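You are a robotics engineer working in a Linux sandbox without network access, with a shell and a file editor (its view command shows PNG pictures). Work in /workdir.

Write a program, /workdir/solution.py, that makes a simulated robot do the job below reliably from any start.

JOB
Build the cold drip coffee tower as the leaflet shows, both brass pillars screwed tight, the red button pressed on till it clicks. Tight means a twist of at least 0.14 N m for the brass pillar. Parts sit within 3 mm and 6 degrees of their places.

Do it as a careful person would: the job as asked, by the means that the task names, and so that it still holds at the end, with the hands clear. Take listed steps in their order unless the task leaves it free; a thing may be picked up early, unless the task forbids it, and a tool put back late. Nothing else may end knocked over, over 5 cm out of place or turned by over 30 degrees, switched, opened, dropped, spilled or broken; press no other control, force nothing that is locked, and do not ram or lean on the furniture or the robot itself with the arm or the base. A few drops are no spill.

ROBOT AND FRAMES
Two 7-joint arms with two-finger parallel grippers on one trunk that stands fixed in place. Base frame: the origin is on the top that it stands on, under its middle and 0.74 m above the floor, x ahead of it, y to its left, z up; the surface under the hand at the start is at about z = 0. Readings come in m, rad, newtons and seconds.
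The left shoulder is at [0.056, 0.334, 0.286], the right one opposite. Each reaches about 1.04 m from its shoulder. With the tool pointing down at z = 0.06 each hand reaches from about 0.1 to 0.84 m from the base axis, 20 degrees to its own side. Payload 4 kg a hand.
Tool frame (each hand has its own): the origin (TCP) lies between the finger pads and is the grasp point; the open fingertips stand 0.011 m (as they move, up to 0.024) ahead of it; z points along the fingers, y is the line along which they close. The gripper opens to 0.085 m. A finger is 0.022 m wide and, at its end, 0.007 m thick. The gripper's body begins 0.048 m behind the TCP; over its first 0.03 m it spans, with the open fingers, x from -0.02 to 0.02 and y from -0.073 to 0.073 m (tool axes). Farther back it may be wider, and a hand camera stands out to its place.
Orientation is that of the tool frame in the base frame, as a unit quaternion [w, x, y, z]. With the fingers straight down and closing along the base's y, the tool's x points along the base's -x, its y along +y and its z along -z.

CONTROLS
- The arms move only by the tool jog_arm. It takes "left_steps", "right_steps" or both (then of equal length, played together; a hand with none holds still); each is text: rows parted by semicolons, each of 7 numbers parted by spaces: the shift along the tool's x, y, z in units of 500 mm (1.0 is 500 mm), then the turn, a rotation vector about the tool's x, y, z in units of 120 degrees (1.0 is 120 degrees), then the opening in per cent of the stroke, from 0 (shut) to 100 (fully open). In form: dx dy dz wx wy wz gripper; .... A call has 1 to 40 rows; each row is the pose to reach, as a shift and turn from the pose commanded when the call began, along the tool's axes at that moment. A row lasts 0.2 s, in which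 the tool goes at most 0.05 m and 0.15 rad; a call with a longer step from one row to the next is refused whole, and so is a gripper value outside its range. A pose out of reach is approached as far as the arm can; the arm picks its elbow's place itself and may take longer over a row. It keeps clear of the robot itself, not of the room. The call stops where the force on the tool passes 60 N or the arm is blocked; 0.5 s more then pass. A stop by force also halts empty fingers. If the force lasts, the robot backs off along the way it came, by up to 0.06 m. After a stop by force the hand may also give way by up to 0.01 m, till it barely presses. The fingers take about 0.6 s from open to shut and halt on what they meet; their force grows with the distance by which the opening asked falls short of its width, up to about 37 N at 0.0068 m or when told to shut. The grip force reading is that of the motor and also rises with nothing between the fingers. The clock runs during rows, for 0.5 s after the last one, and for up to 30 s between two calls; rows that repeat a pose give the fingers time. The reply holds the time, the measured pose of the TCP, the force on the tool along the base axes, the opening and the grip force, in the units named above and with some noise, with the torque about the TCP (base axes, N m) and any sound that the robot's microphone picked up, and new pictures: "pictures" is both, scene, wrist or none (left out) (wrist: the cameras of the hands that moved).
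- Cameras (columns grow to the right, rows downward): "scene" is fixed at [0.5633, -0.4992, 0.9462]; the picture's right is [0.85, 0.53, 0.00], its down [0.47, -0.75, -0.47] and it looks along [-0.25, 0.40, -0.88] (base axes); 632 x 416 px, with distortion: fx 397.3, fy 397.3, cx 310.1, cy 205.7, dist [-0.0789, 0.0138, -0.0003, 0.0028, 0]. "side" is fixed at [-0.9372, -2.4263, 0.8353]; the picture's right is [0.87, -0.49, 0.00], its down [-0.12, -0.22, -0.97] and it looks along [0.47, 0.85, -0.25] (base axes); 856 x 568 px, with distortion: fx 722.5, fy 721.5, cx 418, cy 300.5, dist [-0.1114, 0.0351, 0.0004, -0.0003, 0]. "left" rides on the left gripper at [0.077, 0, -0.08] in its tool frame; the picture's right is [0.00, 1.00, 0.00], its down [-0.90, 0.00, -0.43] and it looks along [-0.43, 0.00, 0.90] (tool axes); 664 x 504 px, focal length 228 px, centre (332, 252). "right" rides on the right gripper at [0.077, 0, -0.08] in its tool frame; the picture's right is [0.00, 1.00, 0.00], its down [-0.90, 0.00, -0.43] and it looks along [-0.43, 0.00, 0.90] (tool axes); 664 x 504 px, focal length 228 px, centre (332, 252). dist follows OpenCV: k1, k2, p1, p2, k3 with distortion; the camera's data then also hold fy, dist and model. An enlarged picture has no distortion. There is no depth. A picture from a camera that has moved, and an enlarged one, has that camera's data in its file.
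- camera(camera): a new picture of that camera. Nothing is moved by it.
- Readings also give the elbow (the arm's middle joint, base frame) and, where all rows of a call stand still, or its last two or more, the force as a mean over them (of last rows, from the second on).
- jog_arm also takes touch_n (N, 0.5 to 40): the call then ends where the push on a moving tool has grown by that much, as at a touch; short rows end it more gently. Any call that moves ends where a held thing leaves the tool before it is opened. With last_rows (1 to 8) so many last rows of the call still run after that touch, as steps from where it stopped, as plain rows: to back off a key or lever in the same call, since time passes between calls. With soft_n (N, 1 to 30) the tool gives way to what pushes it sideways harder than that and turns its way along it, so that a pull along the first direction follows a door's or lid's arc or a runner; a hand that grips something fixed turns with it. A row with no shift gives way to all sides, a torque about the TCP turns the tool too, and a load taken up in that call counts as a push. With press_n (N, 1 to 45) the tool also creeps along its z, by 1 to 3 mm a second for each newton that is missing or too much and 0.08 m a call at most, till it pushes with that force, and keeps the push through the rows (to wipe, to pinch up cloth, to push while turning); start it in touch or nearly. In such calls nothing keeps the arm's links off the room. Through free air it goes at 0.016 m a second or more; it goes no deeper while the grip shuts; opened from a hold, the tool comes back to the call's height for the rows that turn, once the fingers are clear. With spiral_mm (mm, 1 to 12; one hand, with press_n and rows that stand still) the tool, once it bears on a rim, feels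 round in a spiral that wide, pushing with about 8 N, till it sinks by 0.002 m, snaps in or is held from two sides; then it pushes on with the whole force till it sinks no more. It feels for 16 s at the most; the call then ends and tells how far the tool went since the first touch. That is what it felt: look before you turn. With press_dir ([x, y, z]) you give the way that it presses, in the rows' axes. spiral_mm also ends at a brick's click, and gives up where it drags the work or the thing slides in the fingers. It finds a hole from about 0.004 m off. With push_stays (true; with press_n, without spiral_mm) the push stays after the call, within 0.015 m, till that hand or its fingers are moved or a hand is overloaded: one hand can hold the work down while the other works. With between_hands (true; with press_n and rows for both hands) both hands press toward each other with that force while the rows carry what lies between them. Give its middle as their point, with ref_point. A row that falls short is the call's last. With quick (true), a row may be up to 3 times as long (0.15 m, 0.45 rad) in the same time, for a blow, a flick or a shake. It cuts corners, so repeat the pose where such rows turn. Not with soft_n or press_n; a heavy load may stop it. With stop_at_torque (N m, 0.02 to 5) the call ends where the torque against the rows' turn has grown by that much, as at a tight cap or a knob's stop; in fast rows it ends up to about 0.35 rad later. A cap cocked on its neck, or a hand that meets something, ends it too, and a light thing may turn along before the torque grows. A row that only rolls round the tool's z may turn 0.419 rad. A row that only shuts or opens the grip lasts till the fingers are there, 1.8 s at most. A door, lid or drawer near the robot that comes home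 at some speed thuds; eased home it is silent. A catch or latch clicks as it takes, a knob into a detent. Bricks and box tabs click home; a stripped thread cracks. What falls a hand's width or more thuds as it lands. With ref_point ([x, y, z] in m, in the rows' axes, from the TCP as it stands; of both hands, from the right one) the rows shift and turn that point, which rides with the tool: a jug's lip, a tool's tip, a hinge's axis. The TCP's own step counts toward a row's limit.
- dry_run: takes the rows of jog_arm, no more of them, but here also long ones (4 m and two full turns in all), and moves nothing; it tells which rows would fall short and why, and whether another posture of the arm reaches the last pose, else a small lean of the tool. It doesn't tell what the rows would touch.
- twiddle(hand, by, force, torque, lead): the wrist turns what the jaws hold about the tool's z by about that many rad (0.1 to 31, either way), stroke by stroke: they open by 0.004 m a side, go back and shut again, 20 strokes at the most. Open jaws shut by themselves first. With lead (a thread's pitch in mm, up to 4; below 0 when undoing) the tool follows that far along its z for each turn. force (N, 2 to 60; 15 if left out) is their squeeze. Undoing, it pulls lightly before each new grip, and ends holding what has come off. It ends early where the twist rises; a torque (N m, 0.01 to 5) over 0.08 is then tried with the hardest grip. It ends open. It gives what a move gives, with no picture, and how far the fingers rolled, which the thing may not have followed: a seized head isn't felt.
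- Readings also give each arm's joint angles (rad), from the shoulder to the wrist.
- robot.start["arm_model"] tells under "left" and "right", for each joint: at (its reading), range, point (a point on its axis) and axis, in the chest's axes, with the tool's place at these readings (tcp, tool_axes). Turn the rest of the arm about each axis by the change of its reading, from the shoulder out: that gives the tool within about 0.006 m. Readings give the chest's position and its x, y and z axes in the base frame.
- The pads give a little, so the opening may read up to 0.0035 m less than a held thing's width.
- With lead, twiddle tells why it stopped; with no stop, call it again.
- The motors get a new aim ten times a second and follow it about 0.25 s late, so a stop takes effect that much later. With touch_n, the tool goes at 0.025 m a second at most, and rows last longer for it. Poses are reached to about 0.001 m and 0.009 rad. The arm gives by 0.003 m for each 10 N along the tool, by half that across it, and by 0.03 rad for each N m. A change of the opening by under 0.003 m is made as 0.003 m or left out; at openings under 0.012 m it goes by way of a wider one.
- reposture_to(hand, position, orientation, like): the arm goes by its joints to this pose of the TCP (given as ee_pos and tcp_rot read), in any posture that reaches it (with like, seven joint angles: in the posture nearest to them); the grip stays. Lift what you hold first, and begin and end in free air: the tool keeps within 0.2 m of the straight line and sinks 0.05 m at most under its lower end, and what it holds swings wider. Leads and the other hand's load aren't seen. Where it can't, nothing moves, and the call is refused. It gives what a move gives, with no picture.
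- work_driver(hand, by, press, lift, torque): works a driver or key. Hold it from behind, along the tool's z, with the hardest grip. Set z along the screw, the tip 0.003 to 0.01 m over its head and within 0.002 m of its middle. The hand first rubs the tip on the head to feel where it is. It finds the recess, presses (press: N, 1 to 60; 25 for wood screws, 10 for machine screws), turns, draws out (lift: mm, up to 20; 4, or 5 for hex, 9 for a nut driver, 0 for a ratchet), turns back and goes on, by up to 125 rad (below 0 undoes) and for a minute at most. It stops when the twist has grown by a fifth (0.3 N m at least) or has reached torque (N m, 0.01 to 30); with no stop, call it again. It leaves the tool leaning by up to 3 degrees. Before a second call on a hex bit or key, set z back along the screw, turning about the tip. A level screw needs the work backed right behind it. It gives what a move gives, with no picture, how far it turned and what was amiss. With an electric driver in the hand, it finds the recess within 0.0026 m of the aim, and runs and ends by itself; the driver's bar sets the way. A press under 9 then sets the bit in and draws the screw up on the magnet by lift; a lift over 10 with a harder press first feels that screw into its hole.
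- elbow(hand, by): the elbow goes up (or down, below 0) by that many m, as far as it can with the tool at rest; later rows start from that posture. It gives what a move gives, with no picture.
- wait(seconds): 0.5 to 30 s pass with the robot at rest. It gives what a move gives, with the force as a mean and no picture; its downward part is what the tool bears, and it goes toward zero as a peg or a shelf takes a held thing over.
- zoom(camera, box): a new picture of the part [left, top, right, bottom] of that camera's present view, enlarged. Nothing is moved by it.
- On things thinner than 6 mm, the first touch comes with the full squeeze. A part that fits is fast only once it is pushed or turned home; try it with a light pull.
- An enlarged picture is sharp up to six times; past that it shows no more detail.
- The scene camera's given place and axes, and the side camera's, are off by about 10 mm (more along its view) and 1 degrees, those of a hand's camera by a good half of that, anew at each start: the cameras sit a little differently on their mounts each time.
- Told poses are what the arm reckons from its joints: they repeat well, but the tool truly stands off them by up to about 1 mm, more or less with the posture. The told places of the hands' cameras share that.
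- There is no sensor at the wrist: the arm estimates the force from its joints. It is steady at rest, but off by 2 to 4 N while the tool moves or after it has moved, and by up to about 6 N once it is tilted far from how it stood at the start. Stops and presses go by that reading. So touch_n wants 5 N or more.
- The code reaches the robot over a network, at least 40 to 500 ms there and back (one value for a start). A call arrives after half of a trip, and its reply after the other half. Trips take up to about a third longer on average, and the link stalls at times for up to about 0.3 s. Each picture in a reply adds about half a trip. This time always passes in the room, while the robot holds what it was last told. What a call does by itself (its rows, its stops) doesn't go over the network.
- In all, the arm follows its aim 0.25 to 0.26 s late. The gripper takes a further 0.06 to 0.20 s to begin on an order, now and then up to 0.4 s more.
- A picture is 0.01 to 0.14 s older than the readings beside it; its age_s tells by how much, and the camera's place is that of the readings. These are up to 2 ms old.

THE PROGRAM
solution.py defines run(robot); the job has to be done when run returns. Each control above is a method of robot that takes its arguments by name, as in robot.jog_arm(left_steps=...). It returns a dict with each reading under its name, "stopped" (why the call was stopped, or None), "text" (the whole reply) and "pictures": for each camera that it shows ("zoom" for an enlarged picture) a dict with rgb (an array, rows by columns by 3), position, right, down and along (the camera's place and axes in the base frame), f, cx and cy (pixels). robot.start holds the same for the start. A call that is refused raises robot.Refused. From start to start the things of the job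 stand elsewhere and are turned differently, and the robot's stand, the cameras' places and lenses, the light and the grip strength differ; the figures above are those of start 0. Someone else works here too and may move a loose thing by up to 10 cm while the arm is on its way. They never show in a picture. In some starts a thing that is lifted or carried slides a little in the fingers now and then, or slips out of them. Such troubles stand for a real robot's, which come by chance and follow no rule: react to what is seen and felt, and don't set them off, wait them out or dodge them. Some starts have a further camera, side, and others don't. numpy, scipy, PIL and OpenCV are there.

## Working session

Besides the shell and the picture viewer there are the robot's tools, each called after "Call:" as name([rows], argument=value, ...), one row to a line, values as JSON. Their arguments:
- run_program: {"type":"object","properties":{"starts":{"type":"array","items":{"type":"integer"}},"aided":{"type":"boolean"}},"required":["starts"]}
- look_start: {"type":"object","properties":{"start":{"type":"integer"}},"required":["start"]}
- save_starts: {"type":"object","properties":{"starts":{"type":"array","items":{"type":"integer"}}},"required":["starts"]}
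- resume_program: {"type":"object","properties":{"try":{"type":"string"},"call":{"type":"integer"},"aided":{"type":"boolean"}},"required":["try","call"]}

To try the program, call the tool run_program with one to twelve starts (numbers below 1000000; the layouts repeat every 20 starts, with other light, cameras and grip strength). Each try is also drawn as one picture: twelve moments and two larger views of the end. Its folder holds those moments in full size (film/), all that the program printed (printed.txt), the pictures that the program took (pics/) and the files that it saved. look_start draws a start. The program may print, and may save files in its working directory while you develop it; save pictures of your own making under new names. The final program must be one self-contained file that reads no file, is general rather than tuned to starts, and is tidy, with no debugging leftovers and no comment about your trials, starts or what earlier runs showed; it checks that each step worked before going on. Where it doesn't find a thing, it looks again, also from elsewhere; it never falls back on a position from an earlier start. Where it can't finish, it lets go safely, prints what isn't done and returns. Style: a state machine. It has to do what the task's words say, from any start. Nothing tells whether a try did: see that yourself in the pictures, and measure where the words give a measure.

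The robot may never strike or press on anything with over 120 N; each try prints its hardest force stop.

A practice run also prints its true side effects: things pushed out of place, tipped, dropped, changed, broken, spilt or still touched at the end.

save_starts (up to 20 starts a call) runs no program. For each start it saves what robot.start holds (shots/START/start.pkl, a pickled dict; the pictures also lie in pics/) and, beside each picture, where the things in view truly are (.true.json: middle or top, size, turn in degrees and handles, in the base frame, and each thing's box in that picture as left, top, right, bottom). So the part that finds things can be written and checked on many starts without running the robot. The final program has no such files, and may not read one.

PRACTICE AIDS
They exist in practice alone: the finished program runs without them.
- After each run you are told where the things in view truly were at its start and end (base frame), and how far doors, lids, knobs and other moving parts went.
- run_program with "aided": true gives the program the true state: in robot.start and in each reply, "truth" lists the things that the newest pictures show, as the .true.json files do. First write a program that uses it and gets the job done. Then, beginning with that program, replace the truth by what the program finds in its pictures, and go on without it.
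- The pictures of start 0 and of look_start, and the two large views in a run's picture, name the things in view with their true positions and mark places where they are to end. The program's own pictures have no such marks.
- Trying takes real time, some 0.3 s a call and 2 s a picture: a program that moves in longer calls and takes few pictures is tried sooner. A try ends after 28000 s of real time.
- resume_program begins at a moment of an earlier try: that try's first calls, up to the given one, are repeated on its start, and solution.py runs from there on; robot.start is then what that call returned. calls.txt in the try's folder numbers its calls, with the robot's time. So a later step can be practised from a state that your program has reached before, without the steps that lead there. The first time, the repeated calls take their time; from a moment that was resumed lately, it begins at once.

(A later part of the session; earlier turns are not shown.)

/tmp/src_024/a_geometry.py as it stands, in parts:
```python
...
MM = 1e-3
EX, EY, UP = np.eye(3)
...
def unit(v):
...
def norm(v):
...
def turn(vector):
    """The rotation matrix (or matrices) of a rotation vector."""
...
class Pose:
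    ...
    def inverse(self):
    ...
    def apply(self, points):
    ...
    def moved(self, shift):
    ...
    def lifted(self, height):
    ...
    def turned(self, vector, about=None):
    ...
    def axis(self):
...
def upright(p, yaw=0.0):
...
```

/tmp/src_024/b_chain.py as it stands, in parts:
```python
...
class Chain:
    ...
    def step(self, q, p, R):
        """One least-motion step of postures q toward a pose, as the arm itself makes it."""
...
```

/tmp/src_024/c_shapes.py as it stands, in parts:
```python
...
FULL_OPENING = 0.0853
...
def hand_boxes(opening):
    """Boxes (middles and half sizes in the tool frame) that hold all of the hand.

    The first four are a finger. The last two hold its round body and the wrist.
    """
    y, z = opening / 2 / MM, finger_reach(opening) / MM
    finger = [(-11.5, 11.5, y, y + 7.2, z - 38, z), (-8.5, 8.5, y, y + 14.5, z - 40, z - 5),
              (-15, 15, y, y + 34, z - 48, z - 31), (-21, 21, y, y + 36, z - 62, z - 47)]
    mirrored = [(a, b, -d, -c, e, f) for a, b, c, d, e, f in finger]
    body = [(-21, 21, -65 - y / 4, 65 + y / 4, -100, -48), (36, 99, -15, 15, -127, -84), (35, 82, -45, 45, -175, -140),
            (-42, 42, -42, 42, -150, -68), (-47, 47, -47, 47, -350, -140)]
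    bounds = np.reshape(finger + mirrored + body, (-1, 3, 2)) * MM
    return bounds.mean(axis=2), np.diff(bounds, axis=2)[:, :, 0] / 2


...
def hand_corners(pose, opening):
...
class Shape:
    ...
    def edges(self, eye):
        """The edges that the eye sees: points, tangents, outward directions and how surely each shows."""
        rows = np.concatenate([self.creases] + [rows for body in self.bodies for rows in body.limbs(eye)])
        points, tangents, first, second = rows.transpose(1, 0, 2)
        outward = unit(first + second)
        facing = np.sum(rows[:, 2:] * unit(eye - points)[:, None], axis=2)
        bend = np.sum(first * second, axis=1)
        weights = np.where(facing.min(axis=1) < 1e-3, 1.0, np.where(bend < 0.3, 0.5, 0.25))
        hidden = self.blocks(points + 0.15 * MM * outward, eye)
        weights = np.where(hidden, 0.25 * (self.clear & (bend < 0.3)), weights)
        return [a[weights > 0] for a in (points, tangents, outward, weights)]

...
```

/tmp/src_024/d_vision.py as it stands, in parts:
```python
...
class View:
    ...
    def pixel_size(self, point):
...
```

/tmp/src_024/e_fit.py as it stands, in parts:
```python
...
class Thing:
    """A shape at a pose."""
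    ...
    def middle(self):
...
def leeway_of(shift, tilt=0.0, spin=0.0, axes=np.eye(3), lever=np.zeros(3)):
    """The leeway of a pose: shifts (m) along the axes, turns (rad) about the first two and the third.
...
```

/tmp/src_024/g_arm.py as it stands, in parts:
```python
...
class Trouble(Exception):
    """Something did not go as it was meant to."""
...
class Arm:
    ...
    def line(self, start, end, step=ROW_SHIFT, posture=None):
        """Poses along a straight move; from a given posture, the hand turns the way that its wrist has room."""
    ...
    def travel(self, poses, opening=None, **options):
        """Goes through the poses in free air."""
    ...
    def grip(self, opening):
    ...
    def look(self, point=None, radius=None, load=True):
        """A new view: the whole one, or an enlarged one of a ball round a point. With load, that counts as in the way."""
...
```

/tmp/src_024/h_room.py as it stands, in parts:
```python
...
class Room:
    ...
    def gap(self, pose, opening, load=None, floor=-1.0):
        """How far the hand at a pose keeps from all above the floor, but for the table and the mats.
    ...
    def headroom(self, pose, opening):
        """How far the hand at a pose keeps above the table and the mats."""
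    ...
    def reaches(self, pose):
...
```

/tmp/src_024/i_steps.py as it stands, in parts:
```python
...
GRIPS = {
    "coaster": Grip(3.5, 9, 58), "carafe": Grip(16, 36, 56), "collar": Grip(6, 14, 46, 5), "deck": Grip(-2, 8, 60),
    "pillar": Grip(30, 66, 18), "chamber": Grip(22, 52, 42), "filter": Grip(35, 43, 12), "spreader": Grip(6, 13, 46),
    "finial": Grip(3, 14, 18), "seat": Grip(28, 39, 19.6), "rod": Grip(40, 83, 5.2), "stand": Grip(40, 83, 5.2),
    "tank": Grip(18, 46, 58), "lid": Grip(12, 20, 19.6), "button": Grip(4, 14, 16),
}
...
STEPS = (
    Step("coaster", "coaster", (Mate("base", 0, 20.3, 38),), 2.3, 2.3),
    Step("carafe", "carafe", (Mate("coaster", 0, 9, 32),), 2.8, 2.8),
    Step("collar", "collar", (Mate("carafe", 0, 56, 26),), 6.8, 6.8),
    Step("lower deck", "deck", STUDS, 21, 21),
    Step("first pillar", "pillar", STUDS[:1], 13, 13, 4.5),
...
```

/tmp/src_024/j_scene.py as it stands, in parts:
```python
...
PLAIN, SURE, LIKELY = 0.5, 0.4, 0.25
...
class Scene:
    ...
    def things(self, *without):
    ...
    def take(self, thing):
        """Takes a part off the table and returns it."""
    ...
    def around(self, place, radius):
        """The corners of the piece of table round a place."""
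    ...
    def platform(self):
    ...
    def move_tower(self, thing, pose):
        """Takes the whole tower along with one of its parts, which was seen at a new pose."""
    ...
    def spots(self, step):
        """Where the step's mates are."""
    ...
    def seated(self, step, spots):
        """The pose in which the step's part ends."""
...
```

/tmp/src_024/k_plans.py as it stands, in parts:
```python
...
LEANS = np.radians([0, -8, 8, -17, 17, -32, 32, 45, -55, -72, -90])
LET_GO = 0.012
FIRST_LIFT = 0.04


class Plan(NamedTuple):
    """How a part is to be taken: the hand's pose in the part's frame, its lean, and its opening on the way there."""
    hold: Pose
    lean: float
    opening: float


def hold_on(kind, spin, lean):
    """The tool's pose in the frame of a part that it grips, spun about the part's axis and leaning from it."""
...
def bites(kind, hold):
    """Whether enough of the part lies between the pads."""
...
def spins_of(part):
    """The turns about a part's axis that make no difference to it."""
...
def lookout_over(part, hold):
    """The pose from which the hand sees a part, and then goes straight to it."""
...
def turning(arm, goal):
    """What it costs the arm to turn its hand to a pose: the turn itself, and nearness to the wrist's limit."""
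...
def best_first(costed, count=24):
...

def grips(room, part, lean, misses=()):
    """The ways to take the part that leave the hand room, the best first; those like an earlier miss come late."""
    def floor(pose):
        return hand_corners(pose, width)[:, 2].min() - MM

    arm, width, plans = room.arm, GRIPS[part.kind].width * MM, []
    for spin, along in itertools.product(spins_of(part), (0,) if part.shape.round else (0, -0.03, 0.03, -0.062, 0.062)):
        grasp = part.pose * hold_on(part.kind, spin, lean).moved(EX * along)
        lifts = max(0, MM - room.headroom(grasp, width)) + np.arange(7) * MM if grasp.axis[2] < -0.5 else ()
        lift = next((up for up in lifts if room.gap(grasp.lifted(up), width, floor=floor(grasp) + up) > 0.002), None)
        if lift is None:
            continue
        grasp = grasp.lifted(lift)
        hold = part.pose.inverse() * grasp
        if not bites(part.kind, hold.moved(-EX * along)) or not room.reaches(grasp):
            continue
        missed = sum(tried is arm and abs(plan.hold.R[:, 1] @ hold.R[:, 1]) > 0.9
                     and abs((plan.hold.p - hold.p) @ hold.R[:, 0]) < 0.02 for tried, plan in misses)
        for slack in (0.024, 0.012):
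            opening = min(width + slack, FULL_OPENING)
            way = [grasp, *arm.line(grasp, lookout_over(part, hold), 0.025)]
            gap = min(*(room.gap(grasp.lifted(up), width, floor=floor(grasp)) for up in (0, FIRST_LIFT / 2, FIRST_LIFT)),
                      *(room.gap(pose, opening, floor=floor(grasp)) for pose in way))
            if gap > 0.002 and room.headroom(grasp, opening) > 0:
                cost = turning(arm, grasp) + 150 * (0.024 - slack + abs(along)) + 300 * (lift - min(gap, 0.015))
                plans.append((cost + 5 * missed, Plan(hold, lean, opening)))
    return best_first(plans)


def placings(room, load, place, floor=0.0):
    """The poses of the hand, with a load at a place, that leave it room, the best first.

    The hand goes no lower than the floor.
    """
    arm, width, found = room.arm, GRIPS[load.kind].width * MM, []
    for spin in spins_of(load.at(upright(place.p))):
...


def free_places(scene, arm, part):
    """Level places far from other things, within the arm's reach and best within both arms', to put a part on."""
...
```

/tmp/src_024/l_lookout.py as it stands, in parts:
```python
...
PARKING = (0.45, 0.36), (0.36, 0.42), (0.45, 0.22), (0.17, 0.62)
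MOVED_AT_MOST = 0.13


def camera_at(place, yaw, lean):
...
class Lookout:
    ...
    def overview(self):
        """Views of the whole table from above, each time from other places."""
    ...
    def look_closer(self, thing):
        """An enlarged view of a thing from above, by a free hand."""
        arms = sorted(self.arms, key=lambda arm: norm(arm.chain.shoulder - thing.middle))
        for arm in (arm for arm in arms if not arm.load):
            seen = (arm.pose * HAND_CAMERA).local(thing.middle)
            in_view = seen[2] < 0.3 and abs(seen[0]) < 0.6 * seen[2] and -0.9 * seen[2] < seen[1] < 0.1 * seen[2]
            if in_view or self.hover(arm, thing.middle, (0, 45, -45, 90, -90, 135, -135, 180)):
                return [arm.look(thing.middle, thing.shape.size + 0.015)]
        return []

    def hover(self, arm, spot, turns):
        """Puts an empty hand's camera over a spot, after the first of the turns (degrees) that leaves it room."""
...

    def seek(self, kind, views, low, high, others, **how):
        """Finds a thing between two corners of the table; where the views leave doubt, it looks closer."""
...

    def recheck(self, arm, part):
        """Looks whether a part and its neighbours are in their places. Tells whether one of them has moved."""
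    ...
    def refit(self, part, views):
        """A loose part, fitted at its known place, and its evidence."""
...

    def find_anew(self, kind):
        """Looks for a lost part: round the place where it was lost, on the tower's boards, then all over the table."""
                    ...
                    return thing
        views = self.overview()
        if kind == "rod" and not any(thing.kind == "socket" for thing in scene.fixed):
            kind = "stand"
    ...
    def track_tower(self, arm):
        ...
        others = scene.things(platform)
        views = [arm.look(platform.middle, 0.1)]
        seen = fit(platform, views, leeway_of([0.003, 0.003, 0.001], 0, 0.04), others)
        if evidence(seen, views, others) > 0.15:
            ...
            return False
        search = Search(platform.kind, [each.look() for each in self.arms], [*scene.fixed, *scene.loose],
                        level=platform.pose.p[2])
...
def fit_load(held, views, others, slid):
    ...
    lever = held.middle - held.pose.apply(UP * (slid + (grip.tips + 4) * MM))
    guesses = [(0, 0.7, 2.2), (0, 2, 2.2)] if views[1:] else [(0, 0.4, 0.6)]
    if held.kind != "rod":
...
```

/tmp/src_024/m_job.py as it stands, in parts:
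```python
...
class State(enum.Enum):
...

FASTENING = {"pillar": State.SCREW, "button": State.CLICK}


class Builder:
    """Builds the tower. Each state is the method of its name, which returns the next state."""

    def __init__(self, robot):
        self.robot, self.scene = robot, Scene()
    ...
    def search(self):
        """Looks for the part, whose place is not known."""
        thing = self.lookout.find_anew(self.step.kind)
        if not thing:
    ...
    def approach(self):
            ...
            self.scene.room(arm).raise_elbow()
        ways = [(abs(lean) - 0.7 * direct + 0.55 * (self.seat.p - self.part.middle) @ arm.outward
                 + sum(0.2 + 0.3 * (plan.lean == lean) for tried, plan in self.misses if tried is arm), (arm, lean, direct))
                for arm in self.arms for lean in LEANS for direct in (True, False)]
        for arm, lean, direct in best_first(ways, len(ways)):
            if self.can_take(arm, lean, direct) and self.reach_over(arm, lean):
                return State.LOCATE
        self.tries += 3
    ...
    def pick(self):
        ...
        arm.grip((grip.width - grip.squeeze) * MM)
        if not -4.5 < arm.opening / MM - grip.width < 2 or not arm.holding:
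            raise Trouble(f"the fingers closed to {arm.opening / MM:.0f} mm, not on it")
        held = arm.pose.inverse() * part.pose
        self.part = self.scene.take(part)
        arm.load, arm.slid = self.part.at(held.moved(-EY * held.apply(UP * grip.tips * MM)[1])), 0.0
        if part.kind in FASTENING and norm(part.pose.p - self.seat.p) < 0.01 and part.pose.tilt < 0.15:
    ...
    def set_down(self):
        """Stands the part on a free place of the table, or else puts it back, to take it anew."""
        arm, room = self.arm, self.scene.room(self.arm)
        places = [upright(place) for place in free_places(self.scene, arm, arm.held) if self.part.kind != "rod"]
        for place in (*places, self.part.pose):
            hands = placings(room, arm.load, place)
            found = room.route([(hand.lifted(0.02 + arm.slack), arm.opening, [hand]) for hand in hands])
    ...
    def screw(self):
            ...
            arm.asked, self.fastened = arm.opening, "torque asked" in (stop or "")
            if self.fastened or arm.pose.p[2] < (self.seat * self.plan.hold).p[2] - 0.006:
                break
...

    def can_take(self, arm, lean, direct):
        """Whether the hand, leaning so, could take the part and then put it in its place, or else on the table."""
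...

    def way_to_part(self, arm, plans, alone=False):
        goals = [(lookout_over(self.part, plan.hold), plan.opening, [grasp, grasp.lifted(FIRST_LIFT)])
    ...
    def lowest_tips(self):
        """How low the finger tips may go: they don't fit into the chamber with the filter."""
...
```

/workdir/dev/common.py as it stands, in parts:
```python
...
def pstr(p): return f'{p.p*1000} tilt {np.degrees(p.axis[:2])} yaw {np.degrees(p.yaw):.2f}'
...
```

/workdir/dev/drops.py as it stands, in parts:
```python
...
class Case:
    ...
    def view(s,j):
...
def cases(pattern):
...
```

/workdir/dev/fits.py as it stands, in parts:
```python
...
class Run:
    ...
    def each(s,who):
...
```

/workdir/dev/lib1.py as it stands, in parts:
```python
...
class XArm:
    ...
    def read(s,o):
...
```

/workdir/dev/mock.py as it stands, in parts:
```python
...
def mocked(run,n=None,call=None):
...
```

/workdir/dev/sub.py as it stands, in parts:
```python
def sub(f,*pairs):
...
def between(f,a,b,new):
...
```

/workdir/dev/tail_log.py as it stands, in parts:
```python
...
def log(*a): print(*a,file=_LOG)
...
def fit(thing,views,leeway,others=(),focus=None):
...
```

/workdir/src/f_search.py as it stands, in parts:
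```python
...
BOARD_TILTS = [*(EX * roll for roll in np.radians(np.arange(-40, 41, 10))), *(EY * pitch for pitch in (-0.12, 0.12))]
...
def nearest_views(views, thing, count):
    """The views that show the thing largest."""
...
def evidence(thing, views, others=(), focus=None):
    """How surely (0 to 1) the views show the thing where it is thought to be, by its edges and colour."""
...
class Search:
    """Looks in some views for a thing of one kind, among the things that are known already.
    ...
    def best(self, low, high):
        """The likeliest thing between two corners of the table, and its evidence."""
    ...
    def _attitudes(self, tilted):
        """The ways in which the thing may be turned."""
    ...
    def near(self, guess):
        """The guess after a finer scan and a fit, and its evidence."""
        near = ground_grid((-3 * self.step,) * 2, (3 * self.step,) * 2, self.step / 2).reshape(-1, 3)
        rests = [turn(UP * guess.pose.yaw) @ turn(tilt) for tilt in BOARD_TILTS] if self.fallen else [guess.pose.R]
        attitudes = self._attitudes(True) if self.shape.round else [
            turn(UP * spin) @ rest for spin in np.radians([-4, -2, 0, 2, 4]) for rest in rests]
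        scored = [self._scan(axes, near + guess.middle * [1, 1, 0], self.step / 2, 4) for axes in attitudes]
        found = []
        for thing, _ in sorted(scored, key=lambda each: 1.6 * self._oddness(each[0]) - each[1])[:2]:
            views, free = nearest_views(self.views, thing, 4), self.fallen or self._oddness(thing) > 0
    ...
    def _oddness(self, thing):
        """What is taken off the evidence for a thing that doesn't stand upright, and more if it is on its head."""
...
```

```bash
cd /workdir && cat > /tmp/c7.py <<'EOF'
exec(open('/workdir/dev/drops.py').read())
for c in cases(sys.argv[1]):
    if c.true is None or not(c.true['tilt']>8 or c.kind=='rod') or norm((c.at-c.true['centre'])[:2])>.2: continue
    m=np.array(c.true['centre']); V=[c.view(j) for j in range(5)]; V=V[:4] if c.R.pics[c.idx[0]][1]=='camera' else V[1:]
    t0=time.time(); t,e=Search(c.kind,V,c.scene.things(),True).best(*c.scene.around(c.at,.2))
    print(c,'|',*(((round(e,2),((t.middle-m)*1000).round(),np.degrees(t.pose.tilt).round(),np.degrees(np.arctan2(*t.pose.axis[1::-1])).round(),round(time.time()-t0))) if t else ()),flush=True)
EOF
cp -r src /tmp/src_026; (OMP_NUM_THREADS=1 python3 /tmp/c7.py '026_start8[1-4]' > /tmp/a.txt & OMP_NUM_THREADS=1 python3 /tmp/c7.py '026_start[89][05-9]' > /tmp/b.txt; wait); cat /tmp/a.txt /tmp/b.txt
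```

```text
81 rod carry at [ 304. -351.  251.] -> [ 351. -409.   11.] tilt 90 yaw 12.0 | 0.37 [ 99. 205. -10.] 90.0 -0.0 15
81 tank carry at [ 195. -389.  320.] -> [ 265. -361.   37.] tilt 90 yaw 134.0 | 0.31 [ 1.  1. -0.] 90.0 -133.0 3
82 chamber carry at [128.  61. 324.] -> [240. 147.  24.] tilt 98 yaw -159.0 | 0.39 [-1.  0. -0.] 99.0 -122.0 5
82 rod carry at [ 315. -336.  194.] -> [ 315. -337.   50.] tilt 0 yaw -87.0 | 0.37 [ 67. 151.   0.] 4.0 -66.0 14
83 carafe carry at [334.  43. 215.] -> [197.  -6.  28.] tilt 90 yaw -28.0 | 0.28 [100. 192.   8.] 91.0 -176.0 4
83 seat pick at [217. -79.  92.] -> [239. -60.  18.] tilt 36 yaw 127.0 | 0.44 [ 3. -1. -2.] 36.0 38.0 5
83 rod carry at [ 354. -199.  237.] -> [ 351. -173.   11.] tilt 90 yaw -162.0 | 0.44 [ 3.  4. 41.] 1.0 30.0 13
84 second pillar carry at [262. 180. 298.] -> [186. 191.  11.] tilt 87 yaw -153.0 | 0.58 [-1.  1. -2.] 89.0 116.0 8
85 second pillar carry at [437. 237. 200.] -> [454. 202.  17.] tilt 90 yaw -18.0 | 0.44 [ 8. 15. 34.] 0.0 66.0 12
85 chamber carry at [309. -64. 205.] -> [348.   1.  25.] tilt 98 yaw 83.0 | 0.15 [ 0. -1. -1.] 100.0 4.0 5
85 seat carry at [350.  78. 292.] -> [365. 157.  18.] tilt 36 yaw 110.0 | 0.41 [2. 0. 1.] 37.0 -131.0 7
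85 rod carry at [ 401. -303.  204.] -> [ 376. -369.    9.] tilt 99 yaw -25.0 | 0.59 [ 1.  1. -7.] 89.0 51.0 18
86 collar carry at [244. 156. 184.] -> [282. 240.  21.] tilt 164 yaw -99.0 | 0.62 [-1.  1. -5.] 4.0 -4.0 2
89 carafe carry at [280.  81. 192.] -> [124. 115.  28.] tilt 90 yaw -162.0 | 0.28 [-1.  0. -0.] 88.0 112.0 7
89 second pillar carry at [456. 258. 185.] -> [419. 295.  17.] tilt 90 yaw 61.0 | 0.45 [ 0. -0. -2.] 90.0 154.0 8
90 upper deck carry at [332. 259. 255.] -> [354. 302.  17.] tilt 9 yaw -100.0 | 0.6 [-0. -0.  1.] 4.0 172.0 3
```

```bash
cd /workdir && cat > /tmp/c8.py <<'EOF'
exec(open('/workdir/dev/mock.py').read())
import re
for run,name in (('81','rod'),('85','rod'),('82','chamber'),('87','first pillar'),('89','second pillar'),('86','second pillar')):
    d=f'026_start{run}'; txt=open(f'runs/{d}/log.txt').read(); n=int(re.findall(rf'== approach {name} \w+ #(\d+)',txt)[-1])
    b=mocked(d,call=n); b.step=[s for s in STEPS if s.name==name][0]; b.seat=b.scene.seated(b.step,b.scene.spots(b.step)); b.part=b.scene.loose[-1]; part=b.part
    print(run,name,pstr(part.pose),'bottom',round(part.bottom*1e3,1),'near',[(t.kind,round(cKDTree(t.pose.apply(t.shape.points)).query(part.pose.apply(part.shape.points))[0].min()*1e3)) for t in b.scene.things(part) if t.kind!='mat' and cKDTree(t.pose.apply(t.shape.points)).query(part.pose.apply(part.shape.points))[0].min()<.04])
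    for arm in b.arms:
        room=b.scene.room(arm,part,alone=True); out=[]
        for l in LEANS[-5:]:
            P=grips(room,part,l)
            if P:
                load=Thing(b.step.kind,P[0].hold.inverse()); out.append((round(np.degrees(l)),len(P),len(placings(room,load,b.seat)),[len(placings(room,load,upright(p))) for p in free_places(b.scene,arm,part)[:2]],bool(b.way_to_part(arm,P,True))))
        print('   ',arm.side,out)
EOF
OMP_NUM_THREADS=1 python3 /tmp/c8.py
```

```text
81 rod [ 359.09  -450.422   12.334] tilt [-12.747  55.848] yaw 13.12 bottom 8.0 near [('socket', 15)]
    right []
    left []
85 rod [ 348.886 -401.912   -1.692] tilt [35.565 44.705] yaw -35.21 bottom -4.2 near [('socket', 2), ('tank', 29)]
    right []
    left []
82 chamber [252.331 170.171  28.489] tilt [-29.438 -48.401] yaw -36.50 bottom 0.0 near [('base', 19)]
    right [(-90, 2, 0, [0, 0], True)]
    left [(-90, 2, 0, [0, 0], True)]
87 first pillar [328.699 102.634   8.98 ] tilt [ 55.859 -12.75 ] yaw 76.83 bottom 0.0 near [('base', 0), ('coaster', 10), ('carafe', 17)]
    right []
    left []
89 second pillar [460.697 278.218  17.422] tilt [-51.62   24.859] yaw 65.20 bottom 8.0 near [('deck', 1), ('finial', 15)]
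    right []
    left []
86 second pillar [295.5   234.836  11.769] tilt [-44.75  -35.698] yaw -54.52 bottom 0.0 near [('base', 2)]
    right []
    left []
```

```bash
cd /workdir && cat > /tmp/c9.py <<'EOF'
exec(open('/workdir/dev/mock.py').read())
import re
for run,name in (('81','rod'),('89','second pillar')):
    d=f'026_start{run}'; txt=open(f'runs/{d}/log.txt').read(); n=int(re.findall(rf'== approach {name} \w+ #(\d+)',txt)[-1])
    b=mocked(d,call=n); part=b.scene.loose[-1]; w=GRIPS[part.kind].width*MM
    for arm in b.arms:
      room=b.scene.room(arm,part,alone=True)
      for l in LEANS[-2:]:
        for spin in spins_of(part):
            g=part.pose*hold_on(part.kind,spin,l)
            if g.axis[2]<-.93:
                g=g.lifted(max(0,MM-room.headroom(g,w))); h=part.pose.inverse()*g
                print(run,arm.side,round(np.degrees(l)),g.axis,(h.p*1e3).round(1),'gap',round(room.gap(g,w,floor=hand_corners(g,w)[:,2].min()-MM)*1e3,1),round(room.gap(g,w+.012,floor=hand_corners(g,w)[:,2].min()-MM)*1e3,1),'bites',bites(part.kind,h),'reach',bool(room.reaches(g)))
EOF
OMP_NUM_THREADS=1 python3 /tmp/c9.py | head -24
```

```text
81 right -72 [ 0.073 -0.32  -0.945] [  5.4 -23.6  57.1] gap 2.6 -1.1 bites False reach True
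81 right -72 [-0.088 -0.357 -0.93 ] [  8.6 -24.2  57.1] gap 4.9 0.5 bites False reach True
81 right -72 [ 0.234 -0.283 -0.93 ] [  2.8 -25.5  57.1] gap 0.4 -3.0 bites False reach False
81 right -90 [ 0.005 -0.02  -1.   ] [  4.9 -21.3  51.4] gap 5.5 1.7 bites True reach True
81 right -90 [-0.165 -0.058 -0.985] [  8.2 -21.9  51.4] gap 6.0 2.6 bites True reach True
81 right -90 [-0.329 -0.095 -0.939] [ 11.3 -21.8  51.4] gap 6.6 2.6 bites False reach True
81 right -90 [ 0.338  0.057 -0.939] [ -0.7 -24.5  51.4] gap -1.3 -1.3 bites False reach False
81 right -90 [ 0.174  0.019 -0.985] [  2.1 -23.3  51.4] gap 2.8 0.9 bites True reach False
81 left -72 [ 0.073 -0.32  -0.945] [  5.4 -23.6  57.1] gap 2.6 -1.1 bites False reach True
81 left -72 [-0.088 -0.357 -0.93 ] [  8.6 -24.2  57.1] gap 4.9 0.5 bites False reach True
81 left -72 [ 0.234 -0.283 -0.93 ] [  2.8 -25.5  57.1] gap 0.4 -3.0 bites False reach True
81 left -90 [ 0.005 -0.02  -1.   ] [  4.9 -21.3  51.4] gap 5.5 1.7 bites True reach False
81 left -90 [-0.165 -0.058 -0.985] [  8.2 -21.9  51.4] gap 6.0 2.6 bites True reach False
81 left -90 [-0.329 -0.095 -0.939] [ 11.3 -21.8  51.4] gap 6.6 2.6 bites False reach False
81 left -90 [ 0.338  0.057 -0.939] [ -0.7 -24.5  51.4] gap -1.3 -1.3 bites False reach False
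81 left -90 [ 0.174  0.019 -0.985] [  2.1 -23.3  51.4] gap 2.8 0.9 bites True reach False
89 right -72 [ 0.285 -0.137 -0.949] [16.4 -7.9 47.2] gap -5.3 -5.2 bites True reach False
89 right -72 [ 0.213 -0.286 -0.934] [19.9 -6.3 47.2] gap -6.0 -5.0 bites True reach False
89 right -72 [ 0.357  0.012 -0.934] [ 17.3 -11.7  47.2] gap -3.3 -5.7 bites True reach True
89 right -90 [ 0.007 -0.003 -1.   ] [16.1 -7.8 41.5] gap -4.3 -5.9 bites True reach False
89 right -90 [-0.068 -0.16  -0.985] [17.9 -5.2 41.5] gap -4.3 -4.5 bites True reach False
89 right -90 [-0.142 -0.311 -0.94 ] [20.7 -3.2 41.5] gap -5.1 -5.2 bites True reach False
89 right -90 [ 0.155  0.305 -0.94 ] [ 15.3 -14.2  41.5] gap -3.5 -6.9 bites True reach True
89 right -90 [ 0.082  0.153 -0.985] [ 15.2 -10.8  41.5] gap -4.3 -6.3 bites True reach True
```

```bash
cd /workdir && cat > /tmp/e.py <<'EOF'
exec(open('/workdir/dev/sub.py').read())
sub('src/c_shapes.py',
'''    body = [(-21, 21, -65 - y / 4, 65 + y / 4, -100, -48), (36, 99, -15, 15, -127, -84), (35, 82, -45, 45, -175, -140),
            (-42, 42, -42, 42, -150, -68), (-47, 47, -47, 47, -350, -140)]
''','''    body = [(-21, 21, -65 - y / 4, 65 + y / 4, -100, -48), (36, 99, -15, 15, -127, -84), (35, 82, -45, 45, -175, -140),
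            (-55, -29, -22, 22, -123, -81), (-42, 42, -42, 42, -150, -68), (-47, 47, -47, 47, -350, -140)]
''',
'''        weights = np.where(hidden, 0.25 * (self.clear & (bend < 0.3)), weights)
''','''        shine_through = self.clear and abs(unit(eye - self.middle)[2]) > 0.55
        weights = np.where(hidden, 0.25 * (shine_through & (bend < 0.3)), weights)
''')
sub('src/f_search.py',
'''        rests = [turn(UP * guess.pose.yaw) @ turn(tilt) for tilt in BOARD_TILTS] if self.fallen else [guess.pose.R]
        attitudes = self._attitudes(True) if self.shape.round else [
            turn(UP * spin) @ rest for spin in np.radians([-4, -2, 0, 2, 4]) for rest in rests]
''','''        if self.shape.round:
            attitudes, rests, spins = self._attitudes(True), [guess.pose.R] * (guess.pose.tilt > 0.5), (-8, -4, 4, 8)
        else:
            rests = [turn(UP * guess.pose.yaw) @ turn(tilt) for tilt in BOARD_TILTS] if self.fallen else [guess.pose.R]
            attitudes, spins = [], (-4, -2, 0, 2, 4)
        attitudes += [turn(UP * spin) @ rest for spin in np.radians(spins) for rest in rests]
''',
'''key=lambda each: 1.6 * self._oddness(each[0]) - each[1])[:2]:''','''key=lambda each: 1.6 * self._oddness(each[0]) - each[1])[:2 + 2 * self.fallen]:''')
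EOF
python3 /tmp/e.py; (OMP_NUM_THREADS=1 python3 /tmp/c7.py '026_start8[1-4]' > /tmp/a.txt & OMP_NUM_THREADS=1 python3 /tmp/c7.py '026_start[89][05-9]' > /tmp/b.txt; wait); cat /tmp/a.txt /tmp/b.txt
cat > /tmp/c10.py <<'EOF'
exec(open('/workdir/dev/drops.py').read())
for c in cases('026_start8[1235]'):
    if c.kind!='rod': continue
    s=[t for t in c.scene.fixed if t.kind=='socket'][0]; rod=Thing('rod',s.pose)
    for j in range(5):
        v=c.view(j); t=fit(rod,[v],leeway_of([.002,.002,.0007],.02),c.scene.things()); print(c.R.d[-2:],j,round(v.pixel_size(rod.middle)*1e3,2),round(evidence(t,[v],c.scene.things()),2),end='; ')
    print()
EOF
OMP_NUM_THREADS=1 python3 /tmp/c10.py
```

```text
81 rod carry at [ 304. -351.  251.] -> [ 351. -409.   11.] tilt 90 yaw 12.0 | 0.37 [ 99. 205. -10.] 90.0 -0.0 16
81 tank carry at [ 195. -389.  320.] -> [ 265. -361.   37.] tilt 90 yaw 134.0 | 0.34 [ 2.  1. -0.] 90.0 -133.0 4
82 chamber carry at [128.  61. 324.] -> [240. 147.  24.] tilt 98 yaw -159.0 | 0.43 [-1.  0.  0.] 99.0 -122.0 6
82 rod carry at [ 315. -336.  194.] -> [ 315. -337.   50.] tilt 0 yaw -87.0 | 0.37 [ 67. 151.   0.] 4.0 -66.0 15
83 carafe carry at [334.  43. 215.] -> [197.  -6.  28.] tilt 90 yaw -28.0 | 0.37 [101. -85.   9.] 92.0 180.0 4
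83 seat pick at [217. -79.  92.] -> [239. -60.  18.] tilt 36 yaw 127.0 | 0.45 [ 3. -1. -1.] 36.0 39.0 6
83 rod carry at [ 354. -199.  237.] -> [ 351. -173.   11.] tilt 90 yaw -162.0 | 0.44 [ 3.  4. 41.] 1.0 30.0 15
84 second pillar carry at [262. 180. 298.] -> [186. 191.  11.] tilt 87 yaw -153.0 | 0.58 [-1.  1. -2.] 89.0 116.0 10
85 second pillar carry at [437. 237. 200.] -> [454. 202.  17.] tilt 90 yaw -18.0 | 0.47 [-0. -1. -1.] 88.0 -107.0 13
85 chamber carry at [309. -64. 205.] -> [348.   1.  25.] tilt 98 yaw 83.0 | 0.23 [ 0. -1. -1.] 100.0 4.0 6
85 seat carry at [350.  78. 292.] -> [365. 157.  18.] tilt 36 yaw 110.0 | 0.41 [2. 0. 1.] 37.0 -131.0 9
85 rod carry at [ 401. -303.  204.] -> [ 376. -369.    9.] tilt 99 yaw -25.0 | 0.59 [ 1.  1. -7.] 89.0 51.0 20
86 collar carry at [244. 156. 184.] -> [282. 240.  21.] tilt 164 yaw -99.0 | 0.64 [-1.  1. -5.] 14.0 6.0 3
89 carafe carry at [280.  81. 192.] -> [124. 115.  28.] tilt 90 yaw -162.0 | 0.34 [ 0.  1. -0.] 90.0 108.0 8
89 second pillar carry at [456. 258. 185.] -> [419. 295.  17.] tilt 90 yaw 61.0 | 0.58 [ 2.  1. -1.] 90.0 150.0 10
90 upper deck carry at [332. 259. 255.] -> [354. 302.  17.] tilt 9 yaw -100.0 | 0.6 [-0. -0.  1.] 4.0 172.0 6
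81 0 0.31 0.19; 81 1 0.83 0.15; 81 2 0.39 0.18; 81 3 3.0 -0.01; 81 4 0.51 -0.01; 
82 0 0.33 0.53; 82 1 1.01 0.5; 82 2 0.41 0.48; 82 3 2.87 0.21; 82 4 0.51 0.61; 
83 0 0.24 0.0; 83 1 0.66 0.0; 83 2 0.29 0.0; 83 3 3.06 -0.05; 83 4 0.56 0.0; 
85 0 0.32 0.19; 85 1 1.01 0.18; 85 2 0.39 0.2; 85 3 3.22 -0.04; 85 4 0.54 0.04; 
```

```bash
cd /workdir && cat > /tmp/e.py <<'EOF'
exec(open('/workdir/dev/sub.py').read())
sub('src/l_lookout.py',
'''MOVED_AT_MOST = 0.13
''','''MOVED_AT_MOST = 0.13
ALL_ROUND = 0, 45, -45, 90, -90, 135, -135, 180
''',
'''        arms = sorted(self.arms, key=lambda arm: norm(arm.chain.shoulder - thing.middle))
        for arm in (arm for arm in arms if not arm.load):
''','''        for arm in self.free_arms(thing.middle):
''',
'''self.hover(arm, thing.middle, (0, 45, -45, 90, -90, 135, -135, 180)):''','''self.hover(arm, thing.middle, ALL_ROUND):''',
'''    def hover(self, arm, spot, turns):''','''    def look_round(self, spot):
        """Views of the table round a spot, from two places above it."""
        for arm in self.free_arms(spot):
            views = [arm.look(*zoom) for turns in (ALL_ROUND, (135, -135, 90, -90)) if self.hover(arm, spot, turns)
                     for zoom in ((), (spot, 0.12))]
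            if views:
                return views
        return [arm.look() for arm in self.arms]

    def free_arms(self, spot):
        return sorted((arm for arm in self.arms if not arm.load), key=lambda arm: norm(arm.chain.shoulder - spot))

    def hover(self, arm, spot, turns):''')
between('src/l_lookout.py','    def seek(','    def recheck(','''    def seek(self, kind, views, low, high, others, fallen=False, level=None):
        """Finds a thing between two corners of the table; where the views leave doubt, it looks closer."""
        for _ in range(3):
            thing, sure = Search(kind, views, others, fallen, level).best(low, high)
            if sure >= (0.6 if fallen else SURE):
                return thing
            if sure < 0.15 or kind in ("leaflet", "mat"):
                return None
            closer = self.look_closer(thing)
            if closer:
                thing, sure = Search(kind, closer + views * fallen, others, fallen, level).near(thing)
            if sure >= 0.3 and (closer or not fallen):
                return thing
            others = [*others, thing]
        return None

''')
between('src/l_lookout.py','    def find_anew(','        views = self.overview()\n        if kind == "rod"','''    def find_anew(self, kind, former):
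        """Looks for a lost part: in its former place, round the place where it was lost, on the tower's boards,
        then all over the table."""
        scene, place = self.scene, self.scene.lost_at
        scene.lost_at = None
        if place is not None:
            views = self.look_round(place * [1, 1, 0])
            thing, sure = self.refit(former, nearest_views(views, former, 2))
            if sure >= SURE:
                return thing
            areas = [(*scene.around(place, 0.2), None)]
            areas += [(*scene.around(board.middle, 0.08), board.pose.p[2] + 2 * board.shape.bodies[0].half[2])
                      for board in scene.boards if norm((board.middle - place)[:2]) < 0.15]
            for low, high, level in areas:
                thing = self.seek(kind, views, low, high, scene.things(), fallen=True, level=level)
                if thing:
                    return thing
''')
between('src/l_lookout.py','        views = [arm.look(platform.middle, 0.1)]\n','        search = Search(platform.kind','''        for each, enough in ((arm, 0.15), (arm.other, SURE)):
            views = [each.look(platform.middle, 0.1)]
            seen = fit(platform, views, leeway_of([0.003, 0.003, 0.001], 0, 0.04), others)
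            if evidence(seen, views, others) > enough:
                scene.move_tower(platform, seen.pose)
                return False
''')
sub('src/l_lookout.py',
'''    guesses = [(0, 0.7, 2.2), (0, 2, 2.2)] if views[1:]''','''    guesses = [(0, 0.7, 2.2), (0, 2, 2.2), (-0.007, 2, 2.2)] if views[1:]''')

sub('src/k_plans.py',
'''LET_GO = 0.012
''','''OFF_CENTRE = 0, -0.03, 0.03, -0.062, 0.062
LET_GO = 0.012
''',
'''class Plan(NamedTuple):
    """How a part is to be taken: the hand's pose in the part's frame, its lean, and its opening on the way there."""
    hold: Pose
    lean: float
    opening: float
''','''class Stance(NamedTuple):
    """How the hand stands to a part: its lean from the part's axis, and how far along a board from its middle."""
    lean: float
    along: float


class Plan(NamedTuple):
    """How a part is to be taken: the hand's pose in the part's frame, its stance, and its opening on the way there."""
    hold: Pose
    stance: Stance
    opening: float
''')
between('src/k_plans.py','def grips(','def placings(','''def grips(room, part, stance, misses=()):
    """The ways to take the part that leave the hand room, the best first; those like an earlier miss come late."""
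    def floor(pose):
        return hand_corners(pose, width)[:, 2].min() - MM

    arm, width, plans = room.arm, GRIPS[part.kind].width * MM, []
    for spin in spins_of(part):
        grasp = part.pose * hold_on(part.kind, spin, stance.lean).moved(EX * stance.along)
        lifts = max(0, MM - room.headroom(grasp, width)) + np.arange(7) * MM if grasp.axis[2] < -0.5 else ()
        lift = next((up for up in lifts if room.gap(grasp.lifted(up), width, floor=floor(grasp) + up) > 0.002), None)
        if lift is None:
            continue
        grasp = grasp.lifted(lift)
        hold = part.pose.inverse() * grasp
        if not bites(part.kind, hold.moved(-EX * stance.along)) or not room.reaches(grasp):
            continue
        missed = sum(tried is arm and abs(plan.hold.R[:, 1] @ hold.R[:, 1]) > 0.9 for tried, plan in misses)
        way = [grasp, *arm.line(grasp, lookout_over(part, hold), 0.025)]
        for slack in (0.024, 0.012, 0.007):
            opening = min(width + slack, FULL_OPENING)
            gap = min(*(room.gap(grasp.lifted(up), width, floor=floor(grasp)) for up in (0, FIRST_LIFT / 2, FIRST_LIFT)),
                      *(room.gap(pose, opening, floor=floor(grasp)) for pose in way))
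            if gap > 0.002 and room.headroom(grasp, opening) > 0:
                cost = turning(arm, grasp) + 150 * (0.024 - slack) + 300 * (lift - min(gap, 0.015)) + 5 * missed
                plans.append((cost, Plan(hold, stance, opening)))
                break
    return best_first(plans)


''')
sub('src/k_plans.py',
'''def free_places(scene, arm, part):''','''def as_it_lies(part, place):
    """The pose of a part that is moved to a place on the table without being turned."""
    return part.pose.moved(place - [*part.middle[:2], part.bottom])


def free_places(scene, arm, part):''')

sub('src/m_job.py',
'''FASTENING = {"pillar": State.SCREW, "button": State.CLICK}
''','''FASTENING = {"pillar": State.SCREW, "button": State.CLICK}


class Goal(enum.Enum):
    """Where a grip can bring a part, and how little that is worth."""
    TOWER, STANDING, LYING = 0, 0.7, 3
''',
'''find_anew(self.step.kind)''','''find_anew(self.step.kind, self.part)''',
'''        ways = [(abs(lean) - 0.7 * direct + 0.55 * (self.seat.p - self.part.middle) @ arm.outward
                 + sum(0.2 + 0.3 * (plan.lean == lean) for tried, plan in self.misses if tried is arm), (arm, lean, direct))
                for arm in self.arms for lean in LEANS for direct in (True, False)]
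        for arm, lean, direct in best_first(ways, len(ways)):
            if self.can_take(arm, lean, direct) and self.reach_over(arm, lean):
''','''        stances = [Stance(lean, along) for lean in LEANS for along in OFF_CENTRE if not (along and self.part.shape.round)]
        ways = [(abs(stance.lean) + 25 * abs(stance.along) + goal.value + 0.55 * (self.seat.p - self.part.middle) @ arm.outward
                 + sum(0.2 + 0.3 * (plan.stance == stance) for tried, plan in self.misses if tried is arm), (arm, stance, goal))
                for arm in self.arms for stance in stances for goal in Goal]
        for arm, stance, goal in best_first(ways, len(ways)):
            if self.can_take(arm, stance, goal) and self.reach_over(arm, stance):
''',
'''        if not -4.5 < arm.opening / MM - grip.width < 2 or not arm.holding:
            raise Trouble(f"the fingers closed to {arm.opening / MM:.0f} mm, not on it")
        held = arm.pose.inverse() * part.pose
        self.part = self.scene.take(part)
''','''        held, self.part = arm.pose.inverse() * part.pose, self.scene.take(part)
        if not -4.5 < arm.opening / MM - grip.width < 2 or not arm.holding:
            self.scene.lost_at = part.middle
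            raise Trouble(f"the fingers closed to {arm.opening / MM:.0f} mm, not on it")
''',
'''        """Stands the part on a free place of the table, or else puts it back, to take it anew."""
        arm, room = self.arm, self.scene.room(self.arm)
        places = [upright(place) for place in free_places(self.scene, arm, arm.held) if self.part.kind != "rod"]
        for place in (*places, self.part.pose):
''','''        """Stands or lays the part on a free place of the table, or else puts it back, to take it anew."""
        arm, room = self.arm, self.scene.room(self.arm)
        for place in (*self.places(arm, Goal.STANDING), *self.places(arm, Goal.LYING), self.part.pose):
''',
'''            if self.fastened or arm.pose.p[2] <''','''            if self.fastened or arm.opening < 0.01 or arm.pose.p[2] <''')
between('src/m_job.py','    def can_take(','    def way_to_part(','''    def places(self, arm, goal):
        """The poses in which the part would be at a goal."""
        part = self.part
        if goal is Goal.TOWER:
            return [self.seat]
        free = free_places(self.scene, arm, part)
        if goal is Goal.STANDING:
            return [upright(place) for place in free if self.step.kind != "rod"]
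        return [as_it_lies(part, place) for place in free if part.pose.tilt > 1]

    def can_take(self, arm, stance, goal):
        """Whether the hand, in that stance, could take the part and bring it to the goal."""
        room = self.scene.room(arm, self.part, alone=True)
        plans = grips(room, self.part, stance, self.misses)
        if not plans:
            return False
        load, floor = Thing(self.step.kind, plans[0].hold.inverse()), self.lowest_tips() * (goal is Goal.TOWER)
        return (any(placings(room, load, place, floor) for place in self.places(arm, goal)[:2])
                and self.way_to_part(arm, plans, alone=True))

    def reach_over(self, arm, stance):
        """Brings the hand over the part, if a way is free once the other hand watches the tower or is parked."""
        scene, lookout = self.scene, self.lookout
        for make_way, spot in ((lookout.watch, np.mean(scene.spots(self.step), axis=0)), (lookout.park, self.part.middle)):
            make_way(arm.other, spot)
            plans = grips(scene.room(arm, self.part), self.part, stance, self.misses)
            found = self.way_to_part(arm, plans)
            if found:
                self.arm, self.plan = arm, plans[found[0]]
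                arm.travel(found[1], self.plan.opening)
                return True
        return False

''')
EOF
python3 /tmp/e.py; cat dev/mock_all.py; awk 'length>125{print FILENAME": "FNR": "length}' src/*.py
```

```text
"""mock_all.py [runs..]: plans every layout"""
import sys; _A=sys.argv[1:]
exec(open('/workdir/dev/mock.py').read())
RUNS=_A or ['013_start0']+[r.split('/')[-1] for r in sorted(glob.glob('/workdir/runs/02[01]_start*'))]+[f'019_start{i}' for i in(2,5,9,16)]
import io,contextlib,multiprocessing as mp
def one(r):
    f=io.StringIO(); t0=time.process_time()
    with contextlib.redirect_stdout(f):
        b=mocked(r,0); b.run()
    L=f.getvalue().split('\n'); odd=[l.strip() for l in L if l and not(l.startswith('  ') and 'lean 0 -> ' in l and ('LOCATE' in l or 'ALIGN' in l))]
    return f'{r} rows {b.robot.rows} cpu {time.process_time()-t0:.0f}: '+' | '.join(odd).replace('approach ','a:').replace('carry ','c:').replace(' -> LOCATE','').replace(' -> ALIGN','').replace(' yaw ',' y').replace(' lean ',' L').replace(' left',' l').replace(' right',' r').replace('The tower is built.','OK')
with mp.Pool(2) as p:
    for o in p.imap(one,RUNS): print(o,flush=True)
src/g_arm.py: 175: 126
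src/m_job.py: 94: 127
src/m_job.py: 95: 128
```

```bash
cd /workdir; ls; wc -l src/*; awk 'length>125{print FILENAME":"FNR": "length}' src/*
```

```text
dev
pics
runs
shots
solution.py
src
start0
   112 src/a_geometry.py
   100 src/b_chain.py
   223 src/c_shapes.py
    60 src/c_sparts.py
   204 src/d_vision.py
   123 src/e_fit.py
   178 src/f_search.py
   176 src/g_arm.py
   144 src/h_room.py
    74 src/i_steps.py
    98 src/j_scene.py
   133 src/k_plans.py
   281 src/l_lookout.py
   376 src/m_job.py
  2282 total
src/g_arm.py:175: 126
src/m_job.py:94: 127
src/m_job.py:95: 128
```

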